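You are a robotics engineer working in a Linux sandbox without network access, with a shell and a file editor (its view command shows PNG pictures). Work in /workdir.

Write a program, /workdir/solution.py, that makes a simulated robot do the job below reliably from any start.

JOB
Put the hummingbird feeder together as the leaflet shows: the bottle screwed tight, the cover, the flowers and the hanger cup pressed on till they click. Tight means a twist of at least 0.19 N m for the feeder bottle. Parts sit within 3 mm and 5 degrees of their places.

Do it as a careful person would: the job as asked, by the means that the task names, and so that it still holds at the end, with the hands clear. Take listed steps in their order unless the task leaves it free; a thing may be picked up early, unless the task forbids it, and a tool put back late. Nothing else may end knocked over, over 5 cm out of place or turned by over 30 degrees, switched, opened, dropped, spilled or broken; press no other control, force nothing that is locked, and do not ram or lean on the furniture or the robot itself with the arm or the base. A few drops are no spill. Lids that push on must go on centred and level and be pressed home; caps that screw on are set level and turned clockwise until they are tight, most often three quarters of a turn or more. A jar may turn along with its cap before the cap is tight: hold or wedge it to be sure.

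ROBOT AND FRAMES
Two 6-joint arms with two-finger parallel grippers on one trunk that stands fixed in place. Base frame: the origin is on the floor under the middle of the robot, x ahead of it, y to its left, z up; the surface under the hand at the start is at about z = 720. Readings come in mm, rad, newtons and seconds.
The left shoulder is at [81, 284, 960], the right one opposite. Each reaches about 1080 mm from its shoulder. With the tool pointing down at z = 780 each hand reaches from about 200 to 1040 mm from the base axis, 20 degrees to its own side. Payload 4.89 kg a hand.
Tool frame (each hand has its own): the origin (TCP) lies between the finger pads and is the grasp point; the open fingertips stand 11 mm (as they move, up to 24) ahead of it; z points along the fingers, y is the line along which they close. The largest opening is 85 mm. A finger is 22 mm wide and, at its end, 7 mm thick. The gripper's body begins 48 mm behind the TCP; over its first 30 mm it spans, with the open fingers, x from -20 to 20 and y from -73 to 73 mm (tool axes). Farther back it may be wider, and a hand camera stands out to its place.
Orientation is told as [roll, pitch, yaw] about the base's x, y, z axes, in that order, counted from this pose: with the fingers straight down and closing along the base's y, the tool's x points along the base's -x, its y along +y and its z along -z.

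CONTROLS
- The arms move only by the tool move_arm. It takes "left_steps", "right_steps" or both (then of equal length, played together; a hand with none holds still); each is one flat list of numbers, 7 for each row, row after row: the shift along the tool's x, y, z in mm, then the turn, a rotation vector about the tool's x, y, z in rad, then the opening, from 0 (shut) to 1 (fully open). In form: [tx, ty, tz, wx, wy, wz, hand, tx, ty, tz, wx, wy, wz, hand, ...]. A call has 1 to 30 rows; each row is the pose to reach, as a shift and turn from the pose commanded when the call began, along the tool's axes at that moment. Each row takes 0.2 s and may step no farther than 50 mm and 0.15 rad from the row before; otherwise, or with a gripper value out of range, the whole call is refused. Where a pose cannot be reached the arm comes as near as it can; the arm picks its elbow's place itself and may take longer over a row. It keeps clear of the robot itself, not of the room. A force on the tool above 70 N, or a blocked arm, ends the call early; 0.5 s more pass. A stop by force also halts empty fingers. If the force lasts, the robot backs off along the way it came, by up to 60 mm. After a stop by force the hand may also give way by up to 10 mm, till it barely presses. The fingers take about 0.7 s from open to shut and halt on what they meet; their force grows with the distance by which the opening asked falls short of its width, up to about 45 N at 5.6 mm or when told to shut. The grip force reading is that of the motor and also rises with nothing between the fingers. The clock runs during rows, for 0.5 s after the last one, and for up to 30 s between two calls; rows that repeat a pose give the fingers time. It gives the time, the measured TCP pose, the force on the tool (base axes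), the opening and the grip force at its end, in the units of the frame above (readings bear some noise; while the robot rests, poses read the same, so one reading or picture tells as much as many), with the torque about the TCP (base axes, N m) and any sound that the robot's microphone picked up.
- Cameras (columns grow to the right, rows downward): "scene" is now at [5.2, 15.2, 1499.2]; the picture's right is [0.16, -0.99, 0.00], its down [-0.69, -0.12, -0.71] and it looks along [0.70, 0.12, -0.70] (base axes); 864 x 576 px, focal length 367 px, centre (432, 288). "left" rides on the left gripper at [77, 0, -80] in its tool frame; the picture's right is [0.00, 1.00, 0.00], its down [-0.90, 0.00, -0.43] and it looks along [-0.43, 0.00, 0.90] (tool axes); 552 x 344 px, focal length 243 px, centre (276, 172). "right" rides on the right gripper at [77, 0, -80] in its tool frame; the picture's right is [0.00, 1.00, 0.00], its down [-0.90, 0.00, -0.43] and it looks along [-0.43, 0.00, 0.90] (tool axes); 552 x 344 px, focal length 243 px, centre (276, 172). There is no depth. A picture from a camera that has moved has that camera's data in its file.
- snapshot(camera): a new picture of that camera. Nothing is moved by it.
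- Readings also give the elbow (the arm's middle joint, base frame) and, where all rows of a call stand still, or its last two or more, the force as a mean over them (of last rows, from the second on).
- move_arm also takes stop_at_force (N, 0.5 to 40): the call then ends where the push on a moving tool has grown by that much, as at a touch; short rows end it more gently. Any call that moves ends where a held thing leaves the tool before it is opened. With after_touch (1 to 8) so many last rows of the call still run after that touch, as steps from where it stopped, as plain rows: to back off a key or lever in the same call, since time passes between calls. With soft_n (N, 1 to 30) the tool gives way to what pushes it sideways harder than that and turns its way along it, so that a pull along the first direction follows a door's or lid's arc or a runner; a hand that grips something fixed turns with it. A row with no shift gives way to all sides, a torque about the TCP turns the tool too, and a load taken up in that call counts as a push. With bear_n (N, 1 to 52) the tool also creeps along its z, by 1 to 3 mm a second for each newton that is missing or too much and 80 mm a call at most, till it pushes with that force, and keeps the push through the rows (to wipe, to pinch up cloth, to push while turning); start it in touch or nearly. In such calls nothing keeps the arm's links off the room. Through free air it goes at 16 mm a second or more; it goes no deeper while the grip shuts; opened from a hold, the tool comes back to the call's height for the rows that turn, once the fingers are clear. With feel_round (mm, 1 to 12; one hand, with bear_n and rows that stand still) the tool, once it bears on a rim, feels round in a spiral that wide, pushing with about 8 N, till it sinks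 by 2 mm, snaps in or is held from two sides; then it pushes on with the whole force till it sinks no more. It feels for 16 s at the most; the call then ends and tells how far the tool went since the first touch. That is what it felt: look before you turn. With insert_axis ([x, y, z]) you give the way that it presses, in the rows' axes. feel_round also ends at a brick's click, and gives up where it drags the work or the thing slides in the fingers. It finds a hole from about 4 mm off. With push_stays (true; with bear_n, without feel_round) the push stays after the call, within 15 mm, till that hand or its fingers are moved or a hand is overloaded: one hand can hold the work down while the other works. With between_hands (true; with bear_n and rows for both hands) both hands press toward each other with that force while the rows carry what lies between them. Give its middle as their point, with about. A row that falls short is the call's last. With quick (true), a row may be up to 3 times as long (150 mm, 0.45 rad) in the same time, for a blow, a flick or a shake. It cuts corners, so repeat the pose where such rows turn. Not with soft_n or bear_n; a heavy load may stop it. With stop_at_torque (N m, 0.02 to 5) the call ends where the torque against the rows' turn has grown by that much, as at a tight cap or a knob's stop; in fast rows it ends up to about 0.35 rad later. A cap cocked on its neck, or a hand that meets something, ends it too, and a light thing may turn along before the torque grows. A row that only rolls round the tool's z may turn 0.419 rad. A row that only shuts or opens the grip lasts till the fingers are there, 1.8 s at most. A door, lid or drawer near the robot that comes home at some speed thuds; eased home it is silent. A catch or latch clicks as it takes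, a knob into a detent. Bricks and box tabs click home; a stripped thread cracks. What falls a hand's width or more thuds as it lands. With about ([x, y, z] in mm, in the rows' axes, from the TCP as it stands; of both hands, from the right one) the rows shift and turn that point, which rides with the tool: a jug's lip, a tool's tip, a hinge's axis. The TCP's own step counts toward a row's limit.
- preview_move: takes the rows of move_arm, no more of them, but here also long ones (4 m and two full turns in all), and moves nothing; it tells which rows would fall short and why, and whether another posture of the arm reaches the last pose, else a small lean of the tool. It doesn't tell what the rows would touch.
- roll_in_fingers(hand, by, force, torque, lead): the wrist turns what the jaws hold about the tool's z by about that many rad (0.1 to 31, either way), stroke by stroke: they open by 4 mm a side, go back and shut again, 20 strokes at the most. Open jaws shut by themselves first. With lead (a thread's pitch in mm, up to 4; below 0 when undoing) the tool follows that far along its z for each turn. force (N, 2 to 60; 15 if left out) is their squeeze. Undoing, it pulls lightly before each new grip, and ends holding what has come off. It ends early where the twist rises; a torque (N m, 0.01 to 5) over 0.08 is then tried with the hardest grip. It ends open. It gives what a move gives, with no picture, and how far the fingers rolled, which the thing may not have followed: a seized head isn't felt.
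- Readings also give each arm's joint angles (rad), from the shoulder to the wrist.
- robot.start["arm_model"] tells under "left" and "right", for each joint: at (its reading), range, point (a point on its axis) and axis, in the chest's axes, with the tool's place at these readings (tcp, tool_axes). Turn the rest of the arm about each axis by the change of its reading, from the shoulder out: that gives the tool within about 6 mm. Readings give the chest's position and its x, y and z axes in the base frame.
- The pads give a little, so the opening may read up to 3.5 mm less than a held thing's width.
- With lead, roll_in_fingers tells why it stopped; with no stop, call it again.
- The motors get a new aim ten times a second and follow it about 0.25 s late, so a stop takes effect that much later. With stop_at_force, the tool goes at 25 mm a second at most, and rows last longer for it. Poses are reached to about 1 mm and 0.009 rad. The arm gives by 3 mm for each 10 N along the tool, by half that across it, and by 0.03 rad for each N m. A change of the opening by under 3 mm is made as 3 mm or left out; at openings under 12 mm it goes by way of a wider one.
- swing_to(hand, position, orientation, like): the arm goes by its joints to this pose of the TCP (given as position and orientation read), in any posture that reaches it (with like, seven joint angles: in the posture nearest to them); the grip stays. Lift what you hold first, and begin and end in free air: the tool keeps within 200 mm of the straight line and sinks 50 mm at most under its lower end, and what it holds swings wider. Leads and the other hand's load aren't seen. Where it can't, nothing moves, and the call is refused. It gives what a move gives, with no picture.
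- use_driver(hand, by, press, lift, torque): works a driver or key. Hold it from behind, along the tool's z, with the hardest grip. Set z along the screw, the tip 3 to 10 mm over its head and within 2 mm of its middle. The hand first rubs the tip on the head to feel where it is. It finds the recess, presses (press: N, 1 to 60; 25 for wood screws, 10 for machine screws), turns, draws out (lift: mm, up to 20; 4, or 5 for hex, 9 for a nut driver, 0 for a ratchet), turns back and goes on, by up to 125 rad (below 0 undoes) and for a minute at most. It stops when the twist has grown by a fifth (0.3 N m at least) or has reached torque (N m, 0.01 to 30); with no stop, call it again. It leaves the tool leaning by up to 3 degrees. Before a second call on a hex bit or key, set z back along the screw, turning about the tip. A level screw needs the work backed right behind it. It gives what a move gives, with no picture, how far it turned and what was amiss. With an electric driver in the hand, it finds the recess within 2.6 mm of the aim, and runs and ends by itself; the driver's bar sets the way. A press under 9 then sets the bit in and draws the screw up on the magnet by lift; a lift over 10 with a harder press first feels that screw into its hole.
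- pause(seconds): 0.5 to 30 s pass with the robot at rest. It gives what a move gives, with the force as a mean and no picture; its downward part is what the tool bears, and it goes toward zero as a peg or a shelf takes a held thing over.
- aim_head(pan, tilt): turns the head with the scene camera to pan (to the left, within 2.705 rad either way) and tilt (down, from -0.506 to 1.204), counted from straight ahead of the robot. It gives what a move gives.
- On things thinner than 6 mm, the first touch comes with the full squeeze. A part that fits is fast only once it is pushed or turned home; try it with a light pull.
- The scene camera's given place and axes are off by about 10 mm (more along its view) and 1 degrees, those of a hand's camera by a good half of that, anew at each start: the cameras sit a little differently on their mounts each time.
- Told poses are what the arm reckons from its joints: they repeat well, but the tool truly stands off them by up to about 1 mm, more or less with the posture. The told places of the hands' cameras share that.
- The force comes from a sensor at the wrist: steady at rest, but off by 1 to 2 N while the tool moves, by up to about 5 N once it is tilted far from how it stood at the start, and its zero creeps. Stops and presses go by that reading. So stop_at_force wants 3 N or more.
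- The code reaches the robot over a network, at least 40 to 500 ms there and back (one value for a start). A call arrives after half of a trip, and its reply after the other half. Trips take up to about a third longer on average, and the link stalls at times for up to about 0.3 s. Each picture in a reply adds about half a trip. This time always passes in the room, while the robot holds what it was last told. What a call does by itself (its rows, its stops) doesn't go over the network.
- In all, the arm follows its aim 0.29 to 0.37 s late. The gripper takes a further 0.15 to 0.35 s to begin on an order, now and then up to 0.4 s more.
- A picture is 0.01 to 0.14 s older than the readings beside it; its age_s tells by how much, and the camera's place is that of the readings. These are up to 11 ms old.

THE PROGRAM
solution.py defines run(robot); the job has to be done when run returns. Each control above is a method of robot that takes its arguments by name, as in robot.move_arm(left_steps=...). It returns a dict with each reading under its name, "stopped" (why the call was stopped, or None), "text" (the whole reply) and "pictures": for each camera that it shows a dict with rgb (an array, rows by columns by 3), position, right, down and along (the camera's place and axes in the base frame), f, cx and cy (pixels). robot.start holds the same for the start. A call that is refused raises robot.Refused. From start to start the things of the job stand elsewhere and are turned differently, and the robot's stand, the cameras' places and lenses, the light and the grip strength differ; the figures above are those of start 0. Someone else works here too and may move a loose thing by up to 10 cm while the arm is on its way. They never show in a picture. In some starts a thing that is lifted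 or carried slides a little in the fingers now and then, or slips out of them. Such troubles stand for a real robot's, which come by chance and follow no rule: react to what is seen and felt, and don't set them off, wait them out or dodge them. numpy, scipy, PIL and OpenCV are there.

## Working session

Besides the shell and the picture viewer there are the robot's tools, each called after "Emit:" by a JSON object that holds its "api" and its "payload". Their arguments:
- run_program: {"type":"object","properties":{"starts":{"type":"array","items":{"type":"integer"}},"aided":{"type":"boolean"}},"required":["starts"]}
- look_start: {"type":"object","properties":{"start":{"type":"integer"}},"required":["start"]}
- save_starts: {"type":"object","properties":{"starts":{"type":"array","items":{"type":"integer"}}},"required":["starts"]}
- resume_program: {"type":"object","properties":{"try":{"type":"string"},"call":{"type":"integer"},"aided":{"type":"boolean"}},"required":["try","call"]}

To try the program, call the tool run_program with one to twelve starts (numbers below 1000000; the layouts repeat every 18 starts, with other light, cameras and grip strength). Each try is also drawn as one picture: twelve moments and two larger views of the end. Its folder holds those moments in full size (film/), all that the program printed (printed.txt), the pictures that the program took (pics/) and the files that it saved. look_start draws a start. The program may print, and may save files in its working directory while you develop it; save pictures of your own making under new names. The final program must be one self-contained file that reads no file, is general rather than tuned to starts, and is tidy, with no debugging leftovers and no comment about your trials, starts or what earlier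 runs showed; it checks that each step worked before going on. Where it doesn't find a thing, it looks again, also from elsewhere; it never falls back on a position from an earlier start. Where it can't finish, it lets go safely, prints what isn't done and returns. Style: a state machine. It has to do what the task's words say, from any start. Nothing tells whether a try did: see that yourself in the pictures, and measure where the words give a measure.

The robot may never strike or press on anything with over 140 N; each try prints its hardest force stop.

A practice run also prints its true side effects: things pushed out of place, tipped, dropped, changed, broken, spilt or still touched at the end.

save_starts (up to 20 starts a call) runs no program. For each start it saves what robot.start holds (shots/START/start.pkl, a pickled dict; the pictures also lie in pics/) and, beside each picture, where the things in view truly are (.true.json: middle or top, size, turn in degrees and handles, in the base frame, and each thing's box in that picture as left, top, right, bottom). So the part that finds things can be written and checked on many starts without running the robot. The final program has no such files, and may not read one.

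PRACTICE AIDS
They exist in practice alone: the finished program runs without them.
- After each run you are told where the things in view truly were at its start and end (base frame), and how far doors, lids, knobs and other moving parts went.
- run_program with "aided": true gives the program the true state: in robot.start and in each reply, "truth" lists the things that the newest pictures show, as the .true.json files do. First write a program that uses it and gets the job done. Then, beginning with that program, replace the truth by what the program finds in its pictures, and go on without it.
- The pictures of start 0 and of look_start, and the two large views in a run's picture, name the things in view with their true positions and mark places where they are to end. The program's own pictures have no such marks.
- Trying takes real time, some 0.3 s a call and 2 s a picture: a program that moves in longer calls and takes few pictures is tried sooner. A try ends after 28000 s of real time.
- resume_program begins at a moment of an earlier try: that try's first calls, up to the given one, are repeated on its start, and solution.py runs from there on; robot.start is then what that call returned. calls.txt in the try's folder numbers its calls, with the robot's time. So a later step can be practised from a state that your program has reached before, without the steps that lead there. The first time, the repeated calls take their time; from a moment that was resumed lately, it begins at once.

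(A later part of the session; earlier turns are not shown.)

```bash
cd /workdir && cat dev/e_plan.py
```

```text
# ------------------------------------------------------------------------------------ planning

CARRY_FLOOR = TABLE + 64        # nothing that lies on the table stands this high
WORK_PLACE = np.array([660.0, 60.0, TABLE])
OUT_OF_REACH = -999.0
BACK_WALL, SIDE_LIMITS = 1230.0, (-760.0, 800.0)
# For lying parts: the slant between tool and axis in degrees, and grips as (z on the axis, width, bites).
LYING_GRIPS = {BOTTLE: (45, [(z, 55, (19, 11)) for z in (112, 128, 90, 65)] + [(13, 27, (9, 4))]),
               CUP: (46, [(24.5, 48, (15, 9))]),
               FLOWER: (27, [(22.6, 30, (6,))])}


class Room:
    """What an arm has to keep clear of."""

    def __init__(self, things, balls):
        self.things, self.balls = things, balls

    def clearance(self, balls):
        """How far these balls keep from the table, the things and the other arm."""
        centres, radii = balls[:, :3], balls[:, 3]
        low, high = (centres - radii[:, None]).min(axis=0), (centres + radii[:, None]).max(axis=0)
        if high[0] > BACK_WALL or low[1] < SIDE_LIMITS[0] or high[1] > SIDE_LIMITS[1]:
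            return OUT_OF_REACH
        gaps = [40.0, 3 * (low[2] - TABLE)]
        for thing in self.things:
            near = length(centres - thing.middle) - radii < 40 + 1.5 * max(thing.shape.radius, 1.6 * thing.shape.middle)
            if near.any():
                margin = 6 if thing.shape is LEAFLET else 0
                gaps.append((thing.distance(centres[near]) - radii[near]).min() - margin)
        apart = length(centres[:, None] - self.balls[None, :, :3]) - radii[:, None] - self.balls[None, :, 3]
        return min(*gaps, apart.min(initial=99.0) - 10)

    def along(self, arm, poses, gap, load=None):
        """The least clearance at these poses; far below zero if one is out of reach."""
        postures = [arm.solve(pose) for pose in poses]
        if any(joints is None for joints in postures):
            return OUT_OF_REACH
        return min(self.clearance(arm.balls(joints, gap, load)) for joints in postures)


def raised(arm, pose, z):
    """The pose lifted to this height, and drawn in as far as the arm's reach asks."""
    pose = pose.shifted(max(0.0, z - pose.p[2]) * Z)
    inward = unit(level(arm.base - pose.p))
    return next((near for near in (pose.shifted(d * inward) for d in range(0, 200, 10))
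                 if arm.solve(near) is not None), pose)


def swing(arm, start, goal, straight):
    """From one pose to another, the tool turning as it does when the joints move evenly."""
    ends = [arm.joints if arm.solve(start) is None else arm.solve(start), arm.solve(goal)]
    if ends[1] is None:
        return None
    count = int(max(length(goal.p - start.p) / 40, np.abs(ends[1] - ends[0])[3:].max() / 0.13)) + 1
    while True:
        shares = np.arange(1, count + 1) / count
        path = [arm.chain(ends[0] + share * (ends[1] - ends[0]))[0] for share in shares]
        if straight:
            path = [Pose(start.p + share * (goal.p - start.p), pose.R) for share, pose in zip(shares, path)]
        if all(length(b.p - a.p) < 45 and a.angle_to(b) < 0.135 for a, b in zip([start] + path, path)):
            return path
        count += 1 + count // 8


def route(arm, start, goal, room):
    """The lowest path that stays clear: up, across and down. None if there is none."""
    gap = max(arm.gap, arm.opening)
    at_ends = [room.along(arm, [pose], gap, arm.load) for pose in (start, goal)]
    far = length(level(goal.p - start.p)) > 25 or start.angle_to(goal) > 0.3
    least = 18 if far else np.clip(min(at_ends) - 3, -5, 18)
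    for rise, straight in product((0, 20, 45, 75, 110, 160, 220, 300), (True, False)):
        height = (min if rise == 0 else max)(start.p[2], goal.p[2]) + max(rise - 20, 0)
        up, down = raised(arm, start, height), raised(arm, goal, height)
        across = swing(arm, up, down, straight)
        if across is None or room.along(arm, across, gap, arm.load) < least:
            continue
        lowest = min((balls[:, 2] - balls[:, 3]).min()
                     for balls in (arm.balls(arm.solve(pose), gap, arm.load) for pose in across))
        legs = [line(start, up, 20), line(down, goal, 20)]
        if (lowest > CARRY_FLOOR or not far) and all(
                room.along(arm, leg, gap, arm.load) > min(10, end - 3) for leg, end in zip(legs, at_ends)):
            return line(start, up) + [up] + across + [down] + line(down, goal)
    return None


def way(arm, goal, room):
    """A route from where the arm is, with a detour to one side if need be."""
    start = arm.pose
    if goal is None or arm.solve(goal) is None:
        raise Setback(f"the {arm.name} arm can't get there")
    path = route(arm, start, goal, room)
    for end, aside in product((start, goal), (130 * arm.side * Y, -130 * X, -130 * arm.side * Y)):
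        via = end.shifted(aside + 30 * Z)
        if path is None and room.along(arm, [via], max(arm.gap, arm.opening), arm.load) > 20:
            legs = route(arm, start, via, room), route(arm, via, goal, room)
            path = legs[0] + legs[1] if all(legs) else None
    if path is None:
        raise Setback(f"no clear way for the {arm.name} arm")
    return path


def viewpoint(arm, target, distance, room, roll=0.0, side=0.0, leans=(0, 10, 20, 30, 40, 50)):
    """A pose from which the hand camera sees the target above the fingers, or None."""
    outward = bearing(target - arm.base) + side
    for lean, aside in product(leans, (0, 30, -30, 60, -60)):
        R = turn((outward + aside * DEG) * Z) @ turn(-lean * DEG * Y) @ turn(roll * Z) @ DOWN
        pose = Pose(target - R @ arm.mount.outer(distance * unit(np.array([0, -0.17, 1.0]))), R)
        if room.along(arm, [pose], max(arm.gap, arm.opening), arm.load) > 25:
            return pose
    return None


@dataclass
class Grasp:
    """The tool's pose on a part, with the finger gaps on it and on the way to it."""
    pose: Pose
    width: float
    opening: float
    cost: float
    direct: bool        # the part can be fitted from this grasp, without laying it down anew

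    @property
    def standoff(self):
        away = Z - self.pose.z
        return self.pose.shifted(away * 78 / away[2])

    def spans(self, gap):
        """Whether fingers that have shut to this gap hold what they were meant to."""
        return gap > SHUT_GAP and abs(gap - self.width) < min(8, 0.6 * self.width + 1)


def pinch(point, closing, approach, lean, width, bite):
    """The tool's pose with its fingertips so far past the point, leaning about the closing line."""
    z = turn(lean * DEG * closing) @ approach
    return Pose(point - (fingertip(width) - bite) * z, axes_from(z, np.cross(closing, z)))


def standing_grasps(thing):
    """Grasps from above, all round the thing and at several leans."""
    shape, foot = thing.shape, thing.pose.p
    for k in range(24):
        closing = heading(k * 15 * DEG + (bearing(thing.pose.x) if shape is DISH else 0))
        for lean in (0, 10, -10, 20, -20, 30, -30, 40, -40, 50, -50):
            sine, cosine, cost = abs(np.sin(lean * DEG)), np.cos(lean * DEG), abs(lean) / 3
            if shape is DISH and k % 4 == 2 and abs(lean) <= 40:
                for side in (-1, 1):
                    point = foot + side * 56 * closing + 22 * Z
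                    yield Grasp(pinch(point, closing, -Z, lean, 3.6, 8.5), 3.6, 19, cost, True)
            elif shape is COVER and abs(lean) <= 40:
                point = foot + (PLATE_TOP + 2 + 10 * cosine + 11 * sine) * thing.pose.z
                yield Grasp(pinch(point, closing, -Z, lean, 41, 10), 41, 62, cost, True)
            elif shape is CUP:
                yield Grasp(pinch(thing.middle, closing, -Z, lean, 48, 12), 48, 68, cost, True)
            elif shape is BOTTLE and abs(lean) == 40:
                pose = pinch(foot + 112 * thing.pose.z, closing, -Z, lean, 55, 19)
                yield Grasp(pose, 55, 72, 0, pose.x[2] < 0)
            elif shape is FLOWER and thing.pose.z[2] > 0:
                pose = pinch(thing.middle, closing, -Z, lean, 30, min(8.5, (10.3 - 9 * sine) / cosine))
                edge_on = 30 * max(0.0, -0.2 - pose.x[2])       # from the low side, the camera can't tell its distance
                yield Grasp(pose.shifted(2 * np.sign(pose.x[2].round(3)) * pose.x), 30, 46, cost + edge_on,
                            abs(lean) < 50)


def lying_grasps(thing):
    """Grasps across the axis. The first grip is direct where the tool slants from the top, its camera below."""
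    shape, axis = thing.shape, thing.pose.z
    slant, grips = LYING_GRIPS[shape]
    across, best_lean = unit(np.cross(Z, axis)), thing.tilt / DEG - slant
    leans = [lean for lean in (best_lean + 7, best_lean, best_lean - 7, 15, 0, -20, -35) if abs(lean) < 60]
    for (place, width, bites), roll, lean, side in product(grips, range(-50, 51, 10), leans, (1, -1)):
        rolled = turn(roll * DEG * axis)
        for bite in bites:
            pose = pinch(thing.pose.p + place * axis, side * rolled @ across, -rolled @ Z, side * lean, width, bite)
            direct = abs(lean - best_lean) < 8 and place == grips[0][0] and pose.x @ axis < 0
            cost = abs(lean - best_lean) / 2 if direct else abs(lean) / 8 + abs(place - shape.middle) / 10
            yield Grasp(pose, width, width + 16, cost + abs(roll) / 3 + (bites[0] - bite) / 2, direct)
    if shape is FLOWER:
        for roll, side in product(range(-40, 41, 20), (1, -1)):
            outward = turn(roll * DEG * axis) @ np.cross(axis, across)
            pose = pinch(thing.middle + 9.5 * outward, side * axis, -outward, 0, 2.7, 0)
            yield Grasp(pose, 2.7, 14, 10 + abs(roll) / 5, False)


def shank_grasps(thing):
    """Grasps of a head-down flower by its body or its stem, with the corners of the pads."""
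    axis = thing.pose.z
    for roll, slant, side in product(np.arange(24) * 15 * DEG, np.array([40, 55, 70, 85]) * DEG, (1, -1)):
        radial = thing.pose.R @ heading(roll)
        approach, closing = np.cos(slant) * axis + np.sin(slant) * radial, side * np.cross(axis, radial)
        for place, width, bite in ((14.5, 16, 4), (4.5, 8, 3)) if approach[2] < -0.5 else ():
            point = thing.pose.p + place * axis - (10.5 - bite) * np.cross(approach, side * closing)
            cost = angle_between(approach, -Z) / DEG / 4 + 16 - width
            yield Grasp(pinch(point, closing, approach, 0, width, bite), width, width + 13, cost, False)


def grasps_of(thing):
    lying = thing.shape in LYING_GRIPS and 0.3 < thing.tilt < 2.8
    yield from lying_grasps(thing) if lying else standing_grasps(thing)
    if thing.shape is FLOWER and thing.tilt > 1.5:
        yield from shank_grasps(thing)


def best_grasp(arm, thing, room, follow_up, turning=0.0):
    """The cheapest grasp that the arm can make, or None. follow_up(grasp) is the cost of what comes after."""
    candidates = []
    for grasp in grasps_of(thing):
        joints = arm.solve(grasp.pose)
        if joints is not None:
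            grasp.cost += arm.strain(joints) + 25 * (not grasp.direct) + turning * arm.pose.angle_to(grasp.pose)
            candidates.append(grasp)
    best, tries, least = None, 0, 1.0 if thing.propped else 2.5
    for grasp in sorted(candidates, key=lambda grasp: grasp.cost):
        limit = best.cost if best else np.inf
        if grasp.cost > limit - 2 or (best and tries > (12 if best.direct else 30)):
            break
        clear = room.along(arm, [grasp.pose], grasp.opening)
        if clear > least:
            clear = min(clear, room.along(arm, [grasp.pose], grasp.width),
                        room.along(arm, [grasp.pose.toward(grasp.standoff, k) for k in (0.2, 0.5, 1)], grasp.opening))
        if clear > least and grasp.cost + 60 / clear < limit:
            tries += 1
            grasp.cost += 60 / clear + follow_up(grasp)
            if grasp.cost < limit:
                best = grasp
    return best


def upright_poses(pose, foot, yaws):
    """A thing stood upright on this point by the shortest turn, then turned about its axis."""
    R = turn_onto(pose.z, Z) @ pose.R
    return [Pose(foot, turn((yaw - bearing(R[:, 0])) * Z) @ R) for yaw in yaws]


def lying_poses(arm, load, place):
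    """Poses in which a held thing can be left at this place, handy for the next grasp."""
    shape, axis = load.shape, load.pose.z
    tilts = {BOTTLE: (90,), CUP: (90,), FLOWER: (62, 90)}.get(shape, (0,))
    if shape is FLOWER and axis[2] < -0.93:
        tilts = (0,)
    poses = []
    for tilt, aside, drop in product(np.array(tilts) * DEG, np.arange(-75, 76, 25) * DEG, (0, 3, 6)):
        up = np.cos(tilt) * axis + np.sin(tilt) * unit(axis * axis[2] - Z)
        R = turn_onto(up, Z) @ load.pose.R
        R = turn((bearing(arm.base - place) + aside - bearing(R[:, 2] if tilt else R[:, 0])) * Z) @ R
        poses.append(on_table(shape, place, R).shifted(drop * Z))
    return poses


def best_placing(arm, load, poses, room, gap, turning=0.0):
    """The cost and the best of these poses of a held thing; an endless cost if none will do."""
    best, options = (np.inf, None), []
    for pose in poses:
        tool = pose @ load.pose.inverse()
        joints = arm.solve(tool)
        if joints is not None and tool.z[2] < -0.5 and arm.solve(tool.shifted(45 * Z)) is not None:
            options.append((arm.strain(joints) + turning * arm.pose.angle_to(tool) + pose.p[2] - poses[0].p[2],
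                            joints, pose))
    for cost, joints, pose in sorted(options, key=lambda option: option[0]):
        if cost < best[0] - 0.2:
            clear = room.clearance(arm.balls(joints, gap))
            if clear > 0.7 and cost + 12 / clear < best[0]:
                best = cost + 12 / clear, pose
    return best


def place_worth(places, things, near, radius):
    """How good places are for something of this radius: roomy, near, and well within reach. -inf if taken."""
    distances = [thing.distance(places + 15 * Z) for thing in things] + [np.full(len(places), 999.0)]
    room = np.min(distances, axis=0) - radius
    worth = np.minimum(room, 35) - 0.15 * length(places - near) - 0.5 * np.maximum(places[:, 0] - 740, 0)
    return np.where(room > 8, worth, -np.inf)


def free_places(things, near, radius):
    """Places on the table round which this radius is free, the best first."""
    places = corners(np.arange(540, 821, 20), np.arange(-260, 461, 20), [TABLE])
    worth = place_worth(places, things, near, radius)
    return [places[k] for k in np.argsort(-worth) if worth[k] > -np.inf]


def is_good_place(place, things):
    """Whether the dish stands about as well where it is as it would anywhere else."""
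    best = free_places(things, WORK_PLACE, 90)[:1]
    worth = place_worth(np.array([place] + best), things, WORK_PLACE, 90)
    return worth[0] >= worth[-1] - 10
```

```bash
cd /workdir && cat dev/d_arm.py
```

```text
# ---------------------------------------------------------------------------------------- arms

UPPER_ARM, FOREARM, SIDE_OFFSET, WRIST_LINK, TOOL_LENGTH = 425.0, 392.0, 134.0, 100.0, 242.0
JOINT_LOW = np.array([-2.0, -1.0, 0.3, -0.2, 0.45, -2.95])
JOINT_HIGH = np.array([2.0, 1.9, 2.6, 4.0, 2.7, 2.95])
FULL_GAP, SHUT_GAP = 85.0, 0.8


class Setback(Exception):
    """A step did not work out. It may leave a stray part, which can have come to rest on anything."""

    def __init__(self, text, stray=None):
        super().__init__(text)
        self.stray = stray


class Link:
    """The robot, with its newest readings and the clicks heard so far."""

    def __init__(self, robot):
        self.robot, self.readings, self.clicks = robot, dict(robot.start), 0

    def call(self, control, **arguments):
        try:
            reply = getattr(self.robot, control)(**arguments)
        except self.robot.Refused as refusal:
            raise Setback(f"{control} was refused: {refusal}") from refusal
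        self.readings.update(reply)
        for line in reply["text"].splitlines():
            self.clicks += "heard" in line and ("snap" in line or "click" in line)
        return reply


def camera_pose(picture):
    axes = np.stack([picture["right"], picture["down"], picture["along"]], axis=1)
    return Pose(picture["position"], Rotation.from_matrix(axes).as_matrix())


@lru_cache
def hand_balls(gap):
    """Balls (x, y, z, radius, in the tool's axes) that fill fingers, gripper and camera."""
    tip, half = fingertip(gap), gap / 2
    balls = []
    for side in (-1, 1):
        balls += [(x, side * y, z, 0) for x in (-11, -4, 4, 11) for y in (half, half + 7.5)
                  for z in (tip, tip - 9, tip - 18, tip - 28)]
        balls += [(0, side * (half + 8), tip - 26, 8), (0, side * (half + 10), tip - 46, 14)]
        balls += [(0, side * y, -66, 22) for y in (14, 22 + 0.19 * gap, 28 + 0.29 * gap)]
        balls += [(76, side * 16, -88, 22)]
    balls += [(0, 0, -100, 44), (45, 0, -100, 22), (0, 0, -140, 46), (0, 0, -190, 52)]
    return np.array(balls, float)


def load_balls(thing):
    """Points on a held thing, in the same form."""
    rings = [circle(r, z, count=max(8, int(r / 2.5))) for r, z0, z1 in thing.shape.drums
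             for z in np.linspace(z0, z1, 2 + int((z1 - z0) / 30))]
    points = thing.pose.outer(np.vstack(rings))
    return np.column_stack([points, np.zeros(len(points))])


class Arm:
    """One arm: its readings, its kinematics, its moves and its camera."""

    def __init__(self, link, name):
        self.link, self.name = link, name
        self.side = 1 if name == "left" else -1
        self.base = np.array([60.0, 420.0 * self.side, 960.0])
        self.parking = Pose((450, 600 * self.side, 1080), turn(0.3 * self.side * Z) @ DOWN)
        self.opening = min(self.gap, FULL_GAP)
        self.mount = self.pose.inverse() @ camera_pose(link.readings["pictures"][name])
        self.calibrated, self.wood = False, None
        self.load = None        # the held thing, in the tool's axes

    def reading(self, name):
        return np.array(self.link.readings[f"{self.name}_{name}"], float)

    @property
    def pose(self):
        return Pose(self.reading("position"),
                    Rotation.from_euler("xyz", self.reading("orientation")).as_matrix() @ DOWN)

    @property
    def gap(self):
        return float(self.reading("finger_gap"))

    @property
    def joints(self):
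        return np.delete(self.reading("joint angles"), 2)

    @property
    def held(self):
        return Thing(self.load.shape, self.pose @ self.load.pose)

    def solve(self, pose):
        """Joint angles for a pose of the tool, or None where the arm has no comfortable posture."""
        wrist = pose.p - TOOL_LENGTH * pose.z - self.base
        out = np.hypot(wrist[0], wrist[1])
        if out < 280:
            return None
        pan = bearing(wrist) + self.side * np.arcsin(SIDE_OFFSET / out)
        rest = turn(-pan * Z) @ pose.R @ DOWN
        pitch = np.arctan2(rest[0, 2], rest[2, 2])
        r = np.sqrt(out ** 2 - SIDE_OFFSET ** 2) - WRIST_LINK * np.cos(pitch)
        z = wrist[2] + WRIST_LINK * np.sin(pitch)
        cosine = (r * r + z * z - UPPER_ARM ** 2 - FOREARM ** 2) / (2 * UPPER_ARM * FOREARM)
        elbow = np.arccos(np.clip(cosine, -1, 1))
        lift = np.arctan2(r, z) - np.arctan2(FOREARM * np.sin(elbow), UPPER_ARM + FOREARM * cosine)
        joints = np.array([-self.side * pan, lift, elbow, lift + elbow - pitch,
                           np.pi / 2 - self.side * np.arcsin(np.clip(rest[1, 2], -1, 1)),
                           self.side * np.arctan2(rest[1, 0], rest[1, 1])])
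        return joints if np.all((joints > JOINT_LOW) & (joints < JOINT_HIGH)) else None

    def chain(self, joints):
        """The tool's pose at these joint angles, and balls that fill forearm and wrist."""
        pan, pitch = turn(-self.side * joints[0] * Z), joints[1] + joints[2] - joints[3]
        R = (pan @ turn(pitch * Y) @ turn(self.side * (joints[4] - np.pi / 2) * X)
             @ turn(self.side * joints[5] * Z) @ DOWN)
        elbow = UPPER_ARM * turn(joints[1] * Y)[:, 2]
        end = elbow + FOREARM * turn((joints[1] + joints[2]) * Y)[:, 2]
        offset = end - self.side * SIDE_OFFSET * Y
        wrist = offset + WRIST_LINK * turn(pitch * Y)[:, 0]
        centres = self.base + np.array([*np.linspace(elbow, end, 6), (end + offset) / 2, offset, wrist]) @ pan.T
        return Pose(centres[-1] + TOOL_LENGTH * R[:, 2], R), np.column_stack([centres, np.full(9, 66.0)])

    def balls(self, joints, gap, load=None):
        """Balls that fill the arm, its hand and what it holds."""
        pose, arm = self.chain(joints)
        hand = np.vstack([hand_balls(gap)] + ([load_balls(load)] if load else []))
        return np.vstack([np.column_stack([pose.outer(hand[:, :3]), hand[:, 3]]), arm])

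    def strain(self, joints):
        """How awkward a posture is."""
        return (8 * max(0.0, 0.7 - joints[2]) + 0.4 * joints[5] ** 2 + 2 * (joints[4] - np.pi / 2) ** 2
                + 2 * max(0.0, 1.4 - joints[3]) + 4 * max(0.0, joints[2] - 2.2))

    def play(self, poses, **options):
        """One call through these poses. Gives why it was stopped, if it was."""
        back = self.pose.inverse()
        steps = [float(number) for step in (back @ pose for pose in poses)
                 for number in (*step.p, *turn_vector(step.R), self.opening / FULL_GAP)]
        stopped = self.link.call("move_arm", **{f"{self.name}_steps": steps}, **options)["stopped"]
        slipped = "left the tool" in (stopped or "")
        if slipped:
            self.link.call("pause", seconds=0.8)
        if self.load and self.gap < SHUT_GAP:
            thing, self.load = self.held, None
            raise Setback(f"the {thing.shape.name} has slipped out of the fingers", thing)
        if slipped:
            reached = np.argmin([length(pose.p - self.pose.p) + 300 * pose.angle_to(self.pose) for pose in poses])
            return self.play(poses[reached:], **options)
        return stopped

    def follow(self, path):
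        """Goes along a path through free air."""
        for first in range(0, len(path), 28):
            piece = path[first:first + 28]
            stopped = self.play(piece + piece[-1:] * 2)
            if length(self.reading("contact_force")) > 13:
                raise Setback(f"the {self.name} hand has run into something")
            if not stopped and 4 < length(self.pose.p - piece[-1].p) < 30:
                stopped = self.play(piece[-1:] * 2)
            if stopped or length(self.pose.p - piece[-1].p) > 12 or self.pose.angle_to(piece[-1]) > 0.06:
                raise Setback(f"the {self.name} arm fell short ({stopped})")

    def move(self, goal):
        self.follow(line(self.pose, goal))

    def feel(self, goal, force, step=5.0):
        """Goes straight toward the goal. Tells whether it was stopped by a touch."""
        path = line(self.pose, goal, step)
        for first in range(0, len(path), 29):
            piece = path[first:first + 29]
            if self.play(piece + piece[-1:], stop_at_force=force):
                return True
        return False

    def press(self, force, rows=10, **options):
        """Pushes straight down with this force."""
        pose = self.pose
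        return self.play([pose] * rows, bear_n=force, insert_axis=[float(c) for c in -Z @ pose.R], **options)

    def set_gap(self, gap):
        self.opening = float(np.clip(gap, 0, FULL_GAP))
        self.link.call("move_arm", **{f"{self.name}_steps": [0.0] * 6 + [self.opening / FULL_GAP]})

    def view(self, picture, tool, gap):
        """A picture of this hand's camera, blind where the fingers are."""
        view = View(picture, tool @ self.mount, self.wood)
        self.wood = view.wood
        return view.without([tool.outer(solid) for solid in finger_solids(gap)], 3)

    def photograph(self):
        return self.link.call("snapshot", camera=self.name)["pictures"][self.name], self.pose, self.gap

    def look(self):
        return self.view(*self.photograph())


def line(start, goal, step=40.0):
    count = int(max(length(goal.p - start.p) / step, start.angle_to(goal) / 0.13)) + 1
    return [start.toward(goal, (k + 1) / count) for k in range(count)]
```

```bash
cd /workdir && sed -n 1,380p dev/f_job.py
```

```text
# ------------------------------------------------------------------------------------- the job

@dataclass
class Fitting:
    """How a part goes onto the feeder. Heights are those of its foot over the dish's foot."""
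    missed: float       # where it is stopped if it is not over its opening
    entered: float      # where it is stopped inside its opening
    seated: float       # where it ends
    play: float         # how far off it may be
    forces: tuple       # pushes to try till it clicks


FITTINGS = {COVER: Fitting(26.0, 22.8, COVER_SEAT, 2.5, (42, 52)),
            FLOWER: Fitting(COVER_SEAT + PLATE_TOP, 23.3, FLOWER_SEAT, 2.8, (20, 30, 42)),
            BOTTLE: Fitting(COVER_SEAT + COLLAR_TOP, BOTTLE_START, BOTTLE_START, 1.8, ()),
            CUP: Fitting(188.0, 182.0, CUP_SEAT, 1.8, (28, 38, 48))}
NUDGES = ((0, 0), (0, 0), (1, 0), (-1, 0), (0, 0.8), (0, -0.8), (2, 0), (-2, 0))
SURVEY_SHOTS = ((670, 330, 0), (900, 330, 0), (830, 140, -80), (720, 100, 165), (780, 140, 80))
HOLE_TO_SPOKE, PATTERN_PERIOD = 45 * DEG, 30 * DEG      # the cover's turn on the dish, as the leaflet draws it
THREAD_PITCH, TIGHT_TORQUE = 4.0, 0.34
TURNING_GRIP, WRIST_WOUND = 124.0, 2.3      # the TCP's height on the bottle, and the wrist's angle before a stroke
MOST_SETBACKS, MOST_STEPS = 7, 400


def around(point, reach):
    return tuple((max(c - reach, low), min(c + reach, high)) for c, (low, high) in zip(point, TABLE_AREA))


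class Job:
    """The state machine. Each state does one step, checks it, and gives the next state.

    survey   -> choose, by way of search if a part has gone astray
    choose   -> approach | screw | inspect
    approach -> pick -> lift -> mount -> release -> choose
    lift     -> lay_down -> choose          to move the dish, or to take a part anew
    pick     -> press_home -> release       for a part that is in its opening already
    screw    -> choose
    inspect  -> finish
    any      -> recover -> survey           on a setback
    """

    def __init__(self, robot):
        self.link = Link(robot)
        self.arms = [Arm(self.link, name) for name in ("left", "right")]
        self.things = []        # all that stands or lies on the table, but the feeder
        self.feeder = None      # the dish; once the cover is on, its x points to a hole
        self.mounted = []       # the parts on the dish, in its axes
        self.dish_placed = self.tight = False
        self.arm = self.part = self.grasp = None
        self.stray = None       # a part that has to be searched for, where it was last
        self.setbacks = 0       # since the last part went on

    def run(self):
        """Goes from state to state. Whatever goes wrong in one leads to recover."""
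        state, steps = self.survey, 0
        while state != self.finish and self.setbacks <= MOST_SETBACKS and steps < MOST_STEPS:
            steps += 1
            try:
                state = state()
            except Exception as trouble:
                print(f"{state.__name__}: {trouble}")
                self.setbacks += 1
                if isinstance(trouble, Setback) and trouble.stray and trouble.stray.shape is not DISH:
                    self.stray = trouble.stray
                state = self.recover
        self.finish()

    # ---- what is known

    def count(self, shape):
        return sum(thing.shape is shape for thing in self.mounted)

    def assembly(self):
        if self.feeder is None:
            return []
        return [self.feeder] + [Thing(thing.shape, self.feeder.pose @ thing.pose) for thing in self.mounted]

    def loose_shapes(self):
        return [shape for shape in LOOSE if self.count(shape) < shape.count]

    def next_shape(self):
        if not self.dish_placed:
            return DISH
        return next((shape for shape in (COVER, FLOWER, BOTTLE, CUP) if self.count(shape) < shape.count), None)

    def other(self, arm):
        return self.arms[arm is self.arms[0]]

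    def room(self, arm, *ignored):
        other = self.other(arm)
        return Room([thing for thing in self.things + self.assembly() if thing not in ignored],
                    other.balls(other.joints, other.gap, other.load))

    def work_room(self, arm):
        """The room that this arm has for handling the part, once the other arm is parked."""
        other = self.other(arm)
        return Room(self.room(arm, self.part).things, other.balls(other.solve(other.parking), FULL_GAP))

    def unfinished(self):
        steps = [("the cover is not on", self.count(COVER)),
                 (f"{4 - self.count(FLOWER)} flowers are not in", self.count(FLOWER) == 4),
                 ("the bottle is not screwed tight", self.tight),
                 ("the hanger cup is not on", self.count(CUP))]
        return [text for text, done in steps if not done]

    def openings(self, shape):
        """Where the foot of the next part of this shape may end, in the feeder's axes."""
        taken = [level(thing.pose.p) for thing in self.mounted if thing.shape is shape]
        places = [place for place in (HOLE_PLACES if shape is FLOWER else [np.zeros(3)])
                  if all(length(place - other) > 10 for other in taken)]
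        return [place + FITTINGS[shape].seated * Z for place in places]

    def nearest_opening(self, shape, point):
        return min(self.openings(shape), key=lambda place: length(self.feeder.pose.outer(place) - point))

    def is_in_opening(self, part):
        return (part.shape in (FLOWER, BOTTLE, CUP) and part.tilt < 10 * DEG
                and length(self.feeder.pose.outer(self.nearest_opening(part.shape, part.pose.p)) - part.pose.p) < 5)

    def mounting(self, arm, load, gap, turning=0.0):
        """The cost and the best pose in which this arm can bring a held part to its seat."""
        if load.shape is COVER:
            yaws = bearing(self.feeder.pose.x) + HOLE_TO_SPOKE + PATTERN_PERIOD * np.arange(12)
        else:
            yaws = np.arange(24) * 15 * DEG
        poses = [pose for place in self.openings(load.shape)
                 for pose in upright_poses(load.pose, self.feeder.pose.outer(place), yaws)]
        return best_placing(arm, load, poses, self.work_room(arm), gap, turning)

    def laying(self, arm, load, gap):
        """The cost and the best pose in which this arm can put a held part on the table."""
        room = self.work_room(arm)
        if load.shape is DISH:
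            places = free_places(room.things, WORK_PLACE, 90)
        else:
            places = free_places(room.things, np.array([680.0, 60 + 200 * arm.side, TABLE]), 45 + load.shape.middle)
        for place in places[:12:3]:
            poses = (upright_poses(load.pose, place, np.arange(18) * 20 * DEG) if load.shape is DISH
                     else lying_poses(arm, load, place))
            cost, pose = best_placing(arm, load, poses, room, gap)
            if pose is not None:
                return cost, pose
        return np.inf, None

    def plan_grasp(self, arm, turning=0.0):
        """This arm's best grasp of the part, counting what it then has to do with it."""
        def follow_up(grasp):
            load = Thing(self.part.shape, grasp.pose.inverse() @ self.part.pose)
            if grasp.direct and self.part.shape is not DISH:
                cost = self.mounting(arm, load, grasp.width + 8)[0] if load.shape is self.next_shape() else np.inf
                if cost < np.inf:
                    return cost
                grasp.direct = False
                return 30 + self.laying(arm, load, grasp.width + 8)[0]
            return self.laying(arm, load, grasp.width + 8)[0]

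        return best_grasp(arm, self.part, self.work_room(arm), follow_up, turning)

    def plans_for(self, parts):
        """Ways to take one of these parts, as (cost, part, arm, grasp). The search ends at a good one."""
        plans = []
        pairs = [(part, arm) for part, arm in product(parts, self.arms) if arm.calibrated]
        pairs.sort(key=lambda pair: (not pair[0].propped, length(pair[0].middle - pair[1].base)))
        for self.part, arm in pairs:
            grasp = self.plan_grasp(arm)
            if grasp:
                plans.append((grasp.cost - 100 * self.part.propped, self.part, arm, grasp))
                if grasp.direct and plans[-1][0] < 20:
                    break
        return plans

    # ---- moving and looking

    def travel(self, arm, goal, *ignored):
        if goal is None or length(goal.p - arm.pose.p) > 0.3 or arm.pose.angle_to(goal) > 0.003:
            arm.follow(way(arm, goal, self.room(arm, *ignored)))

    def park(self, arm):
        if length(arm.parking.p - arm.pose.p) > 20:
            self.travel(arm, arm.parking)

    def let_go(self, arm, gap):
        """Opens the fingers and draws the hand back."""
        arm.set_gap(gap)
        arm.load = None
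        arm.move(raised(arm, arm.pose.shifted(-30 * arm.pose.z), 0))
        arm.move(raised(arm, arm.pose, arm.pose.p[2] + 45))

    def draw_back(self, arm):
        """Takes a hand without a load up from the work, and out of whatever it has shut on."""
        if arm.pose.p[2] < TABLE + 280:
            arm.set_gap(arm.gap + 12 if arm.gap > 8 and arm.opening == 0 else arm.gap)
            arm.move(raised(arm, arm.pose.shifted(-25 * arm.pose.z), arm.pose.p[2] + 60))

    def put_away(self, arm):
        """Leaves what the hand holds on a free place, or else on what is under it."""
        try:
            self.lay_down()
        except Setback:
            if arm.load:
                arm.feel(arm.pose.shifted((TABLE + 20 - arm.pose.p[2]) * Z), 5)
                self.let_go(arm, arm.gap + 15)

    def without_known(self, view):
        """The view without the leaflet, whose drawings look like the parts."""
        return view.without(solids_of(*[thing for thing in self.things if thing.shape is LEAFLET]), 3)

    def without_mounted(self, view, *shapes):
        return view.without(solids_of(*[thing for thing in self.assembly()[1:] if thing.shape in shapes]), 3)

    def without_twins(self, view):
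        """The view without the other things of the kind that is being handled."""
        twins = [thing for thing in self.things if thing.shape is self.part.shape and thing is not self.part]
        return self.without_mounted(view.without(solids_of(*twins)), self.part.shape)

    def track_feeder(self, view, slack=8.0):
        """Follows small moves of the feeder. False if its place is in plain view and it isn't there."""
        below, shape = self.without_mounted(view, BOTTLE, CUP), feeder_shape(self.mounted)
        ways = freedom([slack * X, slack * Y])
        reaches = (int(np.clip(slack * view.scale_at(self.feeder.middle), 4, 12)), 4, 2)
        fit = fit_outline(below, shape, self.feeder.pose, ways, reaches)
        if fit.seen < 0.15:
            return self.track_bottle(view, ways, reaches) if self.tight else None
        if fit.support < 0.35:
            return False
        turned = with_details(below, shape, fit.pose, slack)
        kept = fit_outline(below, shape, fit.pose, table_freedom(shape, fit.pose, slack), (3, 2), True)
        self.feeder.pose = (turned if turned.support > kept.support + 0.02 or shape is DISH else kept).pose
        return True

    def track_bottle(self, view, ways, reaches):
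        """The same by the screwed-on bottle, whose outline is faint."""
        fit = fit_outline(self.without_known(view), BOTTLE, self.feeder.pose.shifted(BOTTLE_SEAT * Z), ways, reaches)
        if fit.seen > 0.15 and fit.support > 0.35:
            self.feeder.pose = fit.pose.shifted(-BOTTLE_SEAT * Z)
            return True
        return False if fit.seen > 0.15 and fit.support < 0.12 else None

    def spot_feeder(self, view):
        """Tells whether the feeder shows anywhere round its last place, and takes its new one."""
        found = detect(self.without_known(view), [feeder_shape(self.mounted)], around(self.feeder.middle, 200))
        if found:
            self.move_feeder(found[0].pose)
        return bool(found)

    def move_feeder(self, pose):
        """Takes a new pose of the feeder, with the least turn that looks the same."""
        by_flowers = 0 < self.count(FLOWER) < 4 and length(pose.p - self.feeder.pose.p) > 12
        period = (360 if by_flowers else 90 if self.mounted else 60) * DEG
        old = bearing(self.feeder.pose.x)
        self.feeder.pose = Pose(pose.p, turn((old + wrapped(bearing(pose.x) - old, period)) * Z))

    def vantages(self, arm, view, hover, rise):
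        """Poses near the hover, from which the camera sees the feeder past the load; the best first."""
        ring = self.feeder.pose.outer(np.vstack([circle(RING_RADIUS, RING_Z), circle(50, 30)]))
        ahead, room = unit(level(hover.x + 2 * hover.z * (abs(hover.z[2]) < 0.8))), self.room(arm)
        options = []
        for back, side in product((0, -60, 60, -120, 120, -180), (0, -70, 70, -135, 135)):
            pose = hover.shifted(back * ahead + side * np.cross(Z, ahead) + (rise + 30 * bool(back or side)) * Z)
            shown = view.shows(view.project((arm.pose @ pose.inverse()).outer(ring))).mean()
            options.append((min(shown, 0.85) - np.hypot(back, side) / 450, pose))
        return [pose for _, pose in sorted(options, key=lambda option: -option[0])
                if pose.p[0] > TABLE_AREA[0][0] + 70 and room.along(arm, [pose], arm.gap, arm.load) > 12]

    def watch_feeder(self, arm, hover):
        """Measures where the feeder is, with the hand that holds a part; if it has gone, looks from higher up."""
        view = arm.look().without(solids_of(arm.held), 3)
        for rise, choice in ((0, 0), (170, 0), (0, 0), (240, 3), (0, 1)):
            poses = self.vantages(arm, view, hover(), rise)
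            if len(poses) > choice:
                self.travel(arm, poses[choice])
                view = self.look_at_load(arm)
                if rise:
                    self.spot_feeder(view)
                elif self.track_feeder(view):
                    return
        raise Setback("the feeder is not where it was")

    def refit(self, view, pose):
        """The part fitted closely from a pose that it is thought to have."""
        shape = self.part.shape
        ways = freedom(1.5 * np.eye(3), 0.05 * np.eye(3)) if self.part.propped else table_freedom(shape, pose, 5)
        return fit_outline(self.without_twins(view), shape, pose, ways, (8, 3, 2))

    def look_for_part(self, arm, reach):
        """Brings the part and its neighbours up to date. Tells whether the part was seen."""
        view, part = self.without_known(arm.look()), self.part
        shapes = [DISH] * (part is self.feeder) + self.loose_shapes()
        table = view if part is self.feeder else view.without(solids_of(*self.assembly()), 3)
        found = [thing for thing in detect(table, shapes, around(part.middle, reach))
                 if thing.score > 0.66 or length(thing.middle - part.middle) < 15]
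        for known in self.things:
            same = [thing for thing in found if thing.shape is known.shape and known is not part and not known.propped
                    and length(level(thing.middle - known.middle)) < (20 if known.shape is FLOWER else 140)]
            if same:
                found.remove(same[0])
                known.pose = same[0].pose
        fresh = min((thing for thing in found if thing.shape is part.shape and not part.propped),
                    key=lambda thing: length(thing.middle - part.middle), default=None)
        kept = self.refit(view, part.pose)
        if fresh and (len(part.shape.tilts) == 1 or self.refit(view, fresh.pose).support > kept.support + 0.04):
            part.pose = fresh.pose
        elif kept.support > (0.25 if part.propped else 0.5):
            part.pose = kept.pose
        else:
            return part.propped and kept.seen < 0.3
        return True

    def look_at_load(self, arm, just_gripped=False):
        """Measures how the part sits between the fingers. Gives the view without it."""
        view = arm.look()
        if not self.grasp.spans(arm.gap):
            raise Setback(f"the {arm.load.shape.name} has twisted between the fingers")
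        fit = fit_held(self.without_twins(view), arm.load.shape, arm.pose, arm.held.pose, just_gripped)
        if fit.support > 0.5 and fit.seen > 0.25:
            arm.load = Thing(arm.load.shape, arm.pose.inverse() @ fit.pose)
        return view.without(solids_of(arm.held), 3)

    # ---- states

    def survey(self):
        """Looks over the whole table, from the head and with both hands."""
        for arm in self.arms:
            self.park(arm)
        self.link.call("aim_head", pan=0.1, tilt=0.8)
        picture = self.link.call("snapshot", camera="scene")["pictures"]["scene"]
        shapes = [feeder_shape(self.mounted)] + self.loose_shapes()
        hints = detect(View(picture, camera_pose(picture)), [LEAFLET] + shapes)
        self.things = ([thing for thing in self.things if thing.shape is LEAFLET]
                       or [thing for thing in hints if thing.shape is LEAFLET])
        seen = []
        for arm in self.arms:
            arm.set_gap(FULL_GAP)
            shots = []
            for x, y, roll in SURVEY_SHOTS:
                target = np.array([x + 15 * (self.setbacks % 3), 90 + arm.side * y, TABLE])
                pose = viewpoint(arm, target, 440, self.room(arm), roll * DEG * arm.side)
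                if pose is not None:
                    self.travel(arm, pose)
                    shots.append(arm.photograph())
            self.park(arm)
            seen += self.read_survey(arm, shots, shapes)
        things = agreed([view for _, view, _ in seen], [thing for _, _, things in seen for thing in things],
                        [hint for hint in hints if hint.shape is not LEAFLET])
        feeders = [thing for thing in things if thing.shape is shapes[0]]
        if not feeders:
            raise Setback("the dish is not to be seen")
        if self.feeder:
            self.move_feeder(feeders[0].pose)
        self.feeder = self.feeder or feeders[0]
        self.dish_placed |= is_good_place(self.feeder.pose.p, [thing for thing in things if thing is not feeders[0]])
        for shape in shapes[1:]:
            loose = [thing for thing in things if thing.shape is shape and self.feeder.distance(thing.middle[None]) > 0]
            self.things += loose[:shape.count - self.count(shape)]
        return self.search if self.stray else self.choose

    def read_survey(self, arm, shots, shapes):
        """A hand's pictures as (tool pose, view, things). The first time, they calibrate its camera."""
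        def sighted():
            views = [arm.view(*shot) for shot in shots]
            for leaflet in self.things if arm.calibrated else ():
                fits = [fit_outline(view, LEAFLET, leaflet.pose, table_freedom(LEAFLET, leaflet.pose, 40),
                                    (24, 12, 5, 2)) for view in views]
                best = max(fits, key=lambda fit: fit.support * min(fit.seen, 0.3))
                if best.support > 0.6 and best.seen > 0.15:
                    leaflet.pose = best.pose
            return [(shot[1], view, detect(self.without_known(view), shapes)) for shot, view in zip(shots, views)]

        for _ in range(0 if arm.calibrated else 2):
            arm.view(*shots[0])
            tcp = pads_place([shot[0] for shot in shots], arm.mount, arm.wood)
            if tcp is not None:
                arm.mount = arm.mount.shifted(-arm.mount.outer(tcp))
            arm.mount, pairs = fit_mount(arm.mount, sighted(), tcp)
            arm.calibrated = pairs >= 8
        return sighted()

    def search(self):
        """Looks from several sides for a stray part."""
        stray, self.stray = self.stray, None
```

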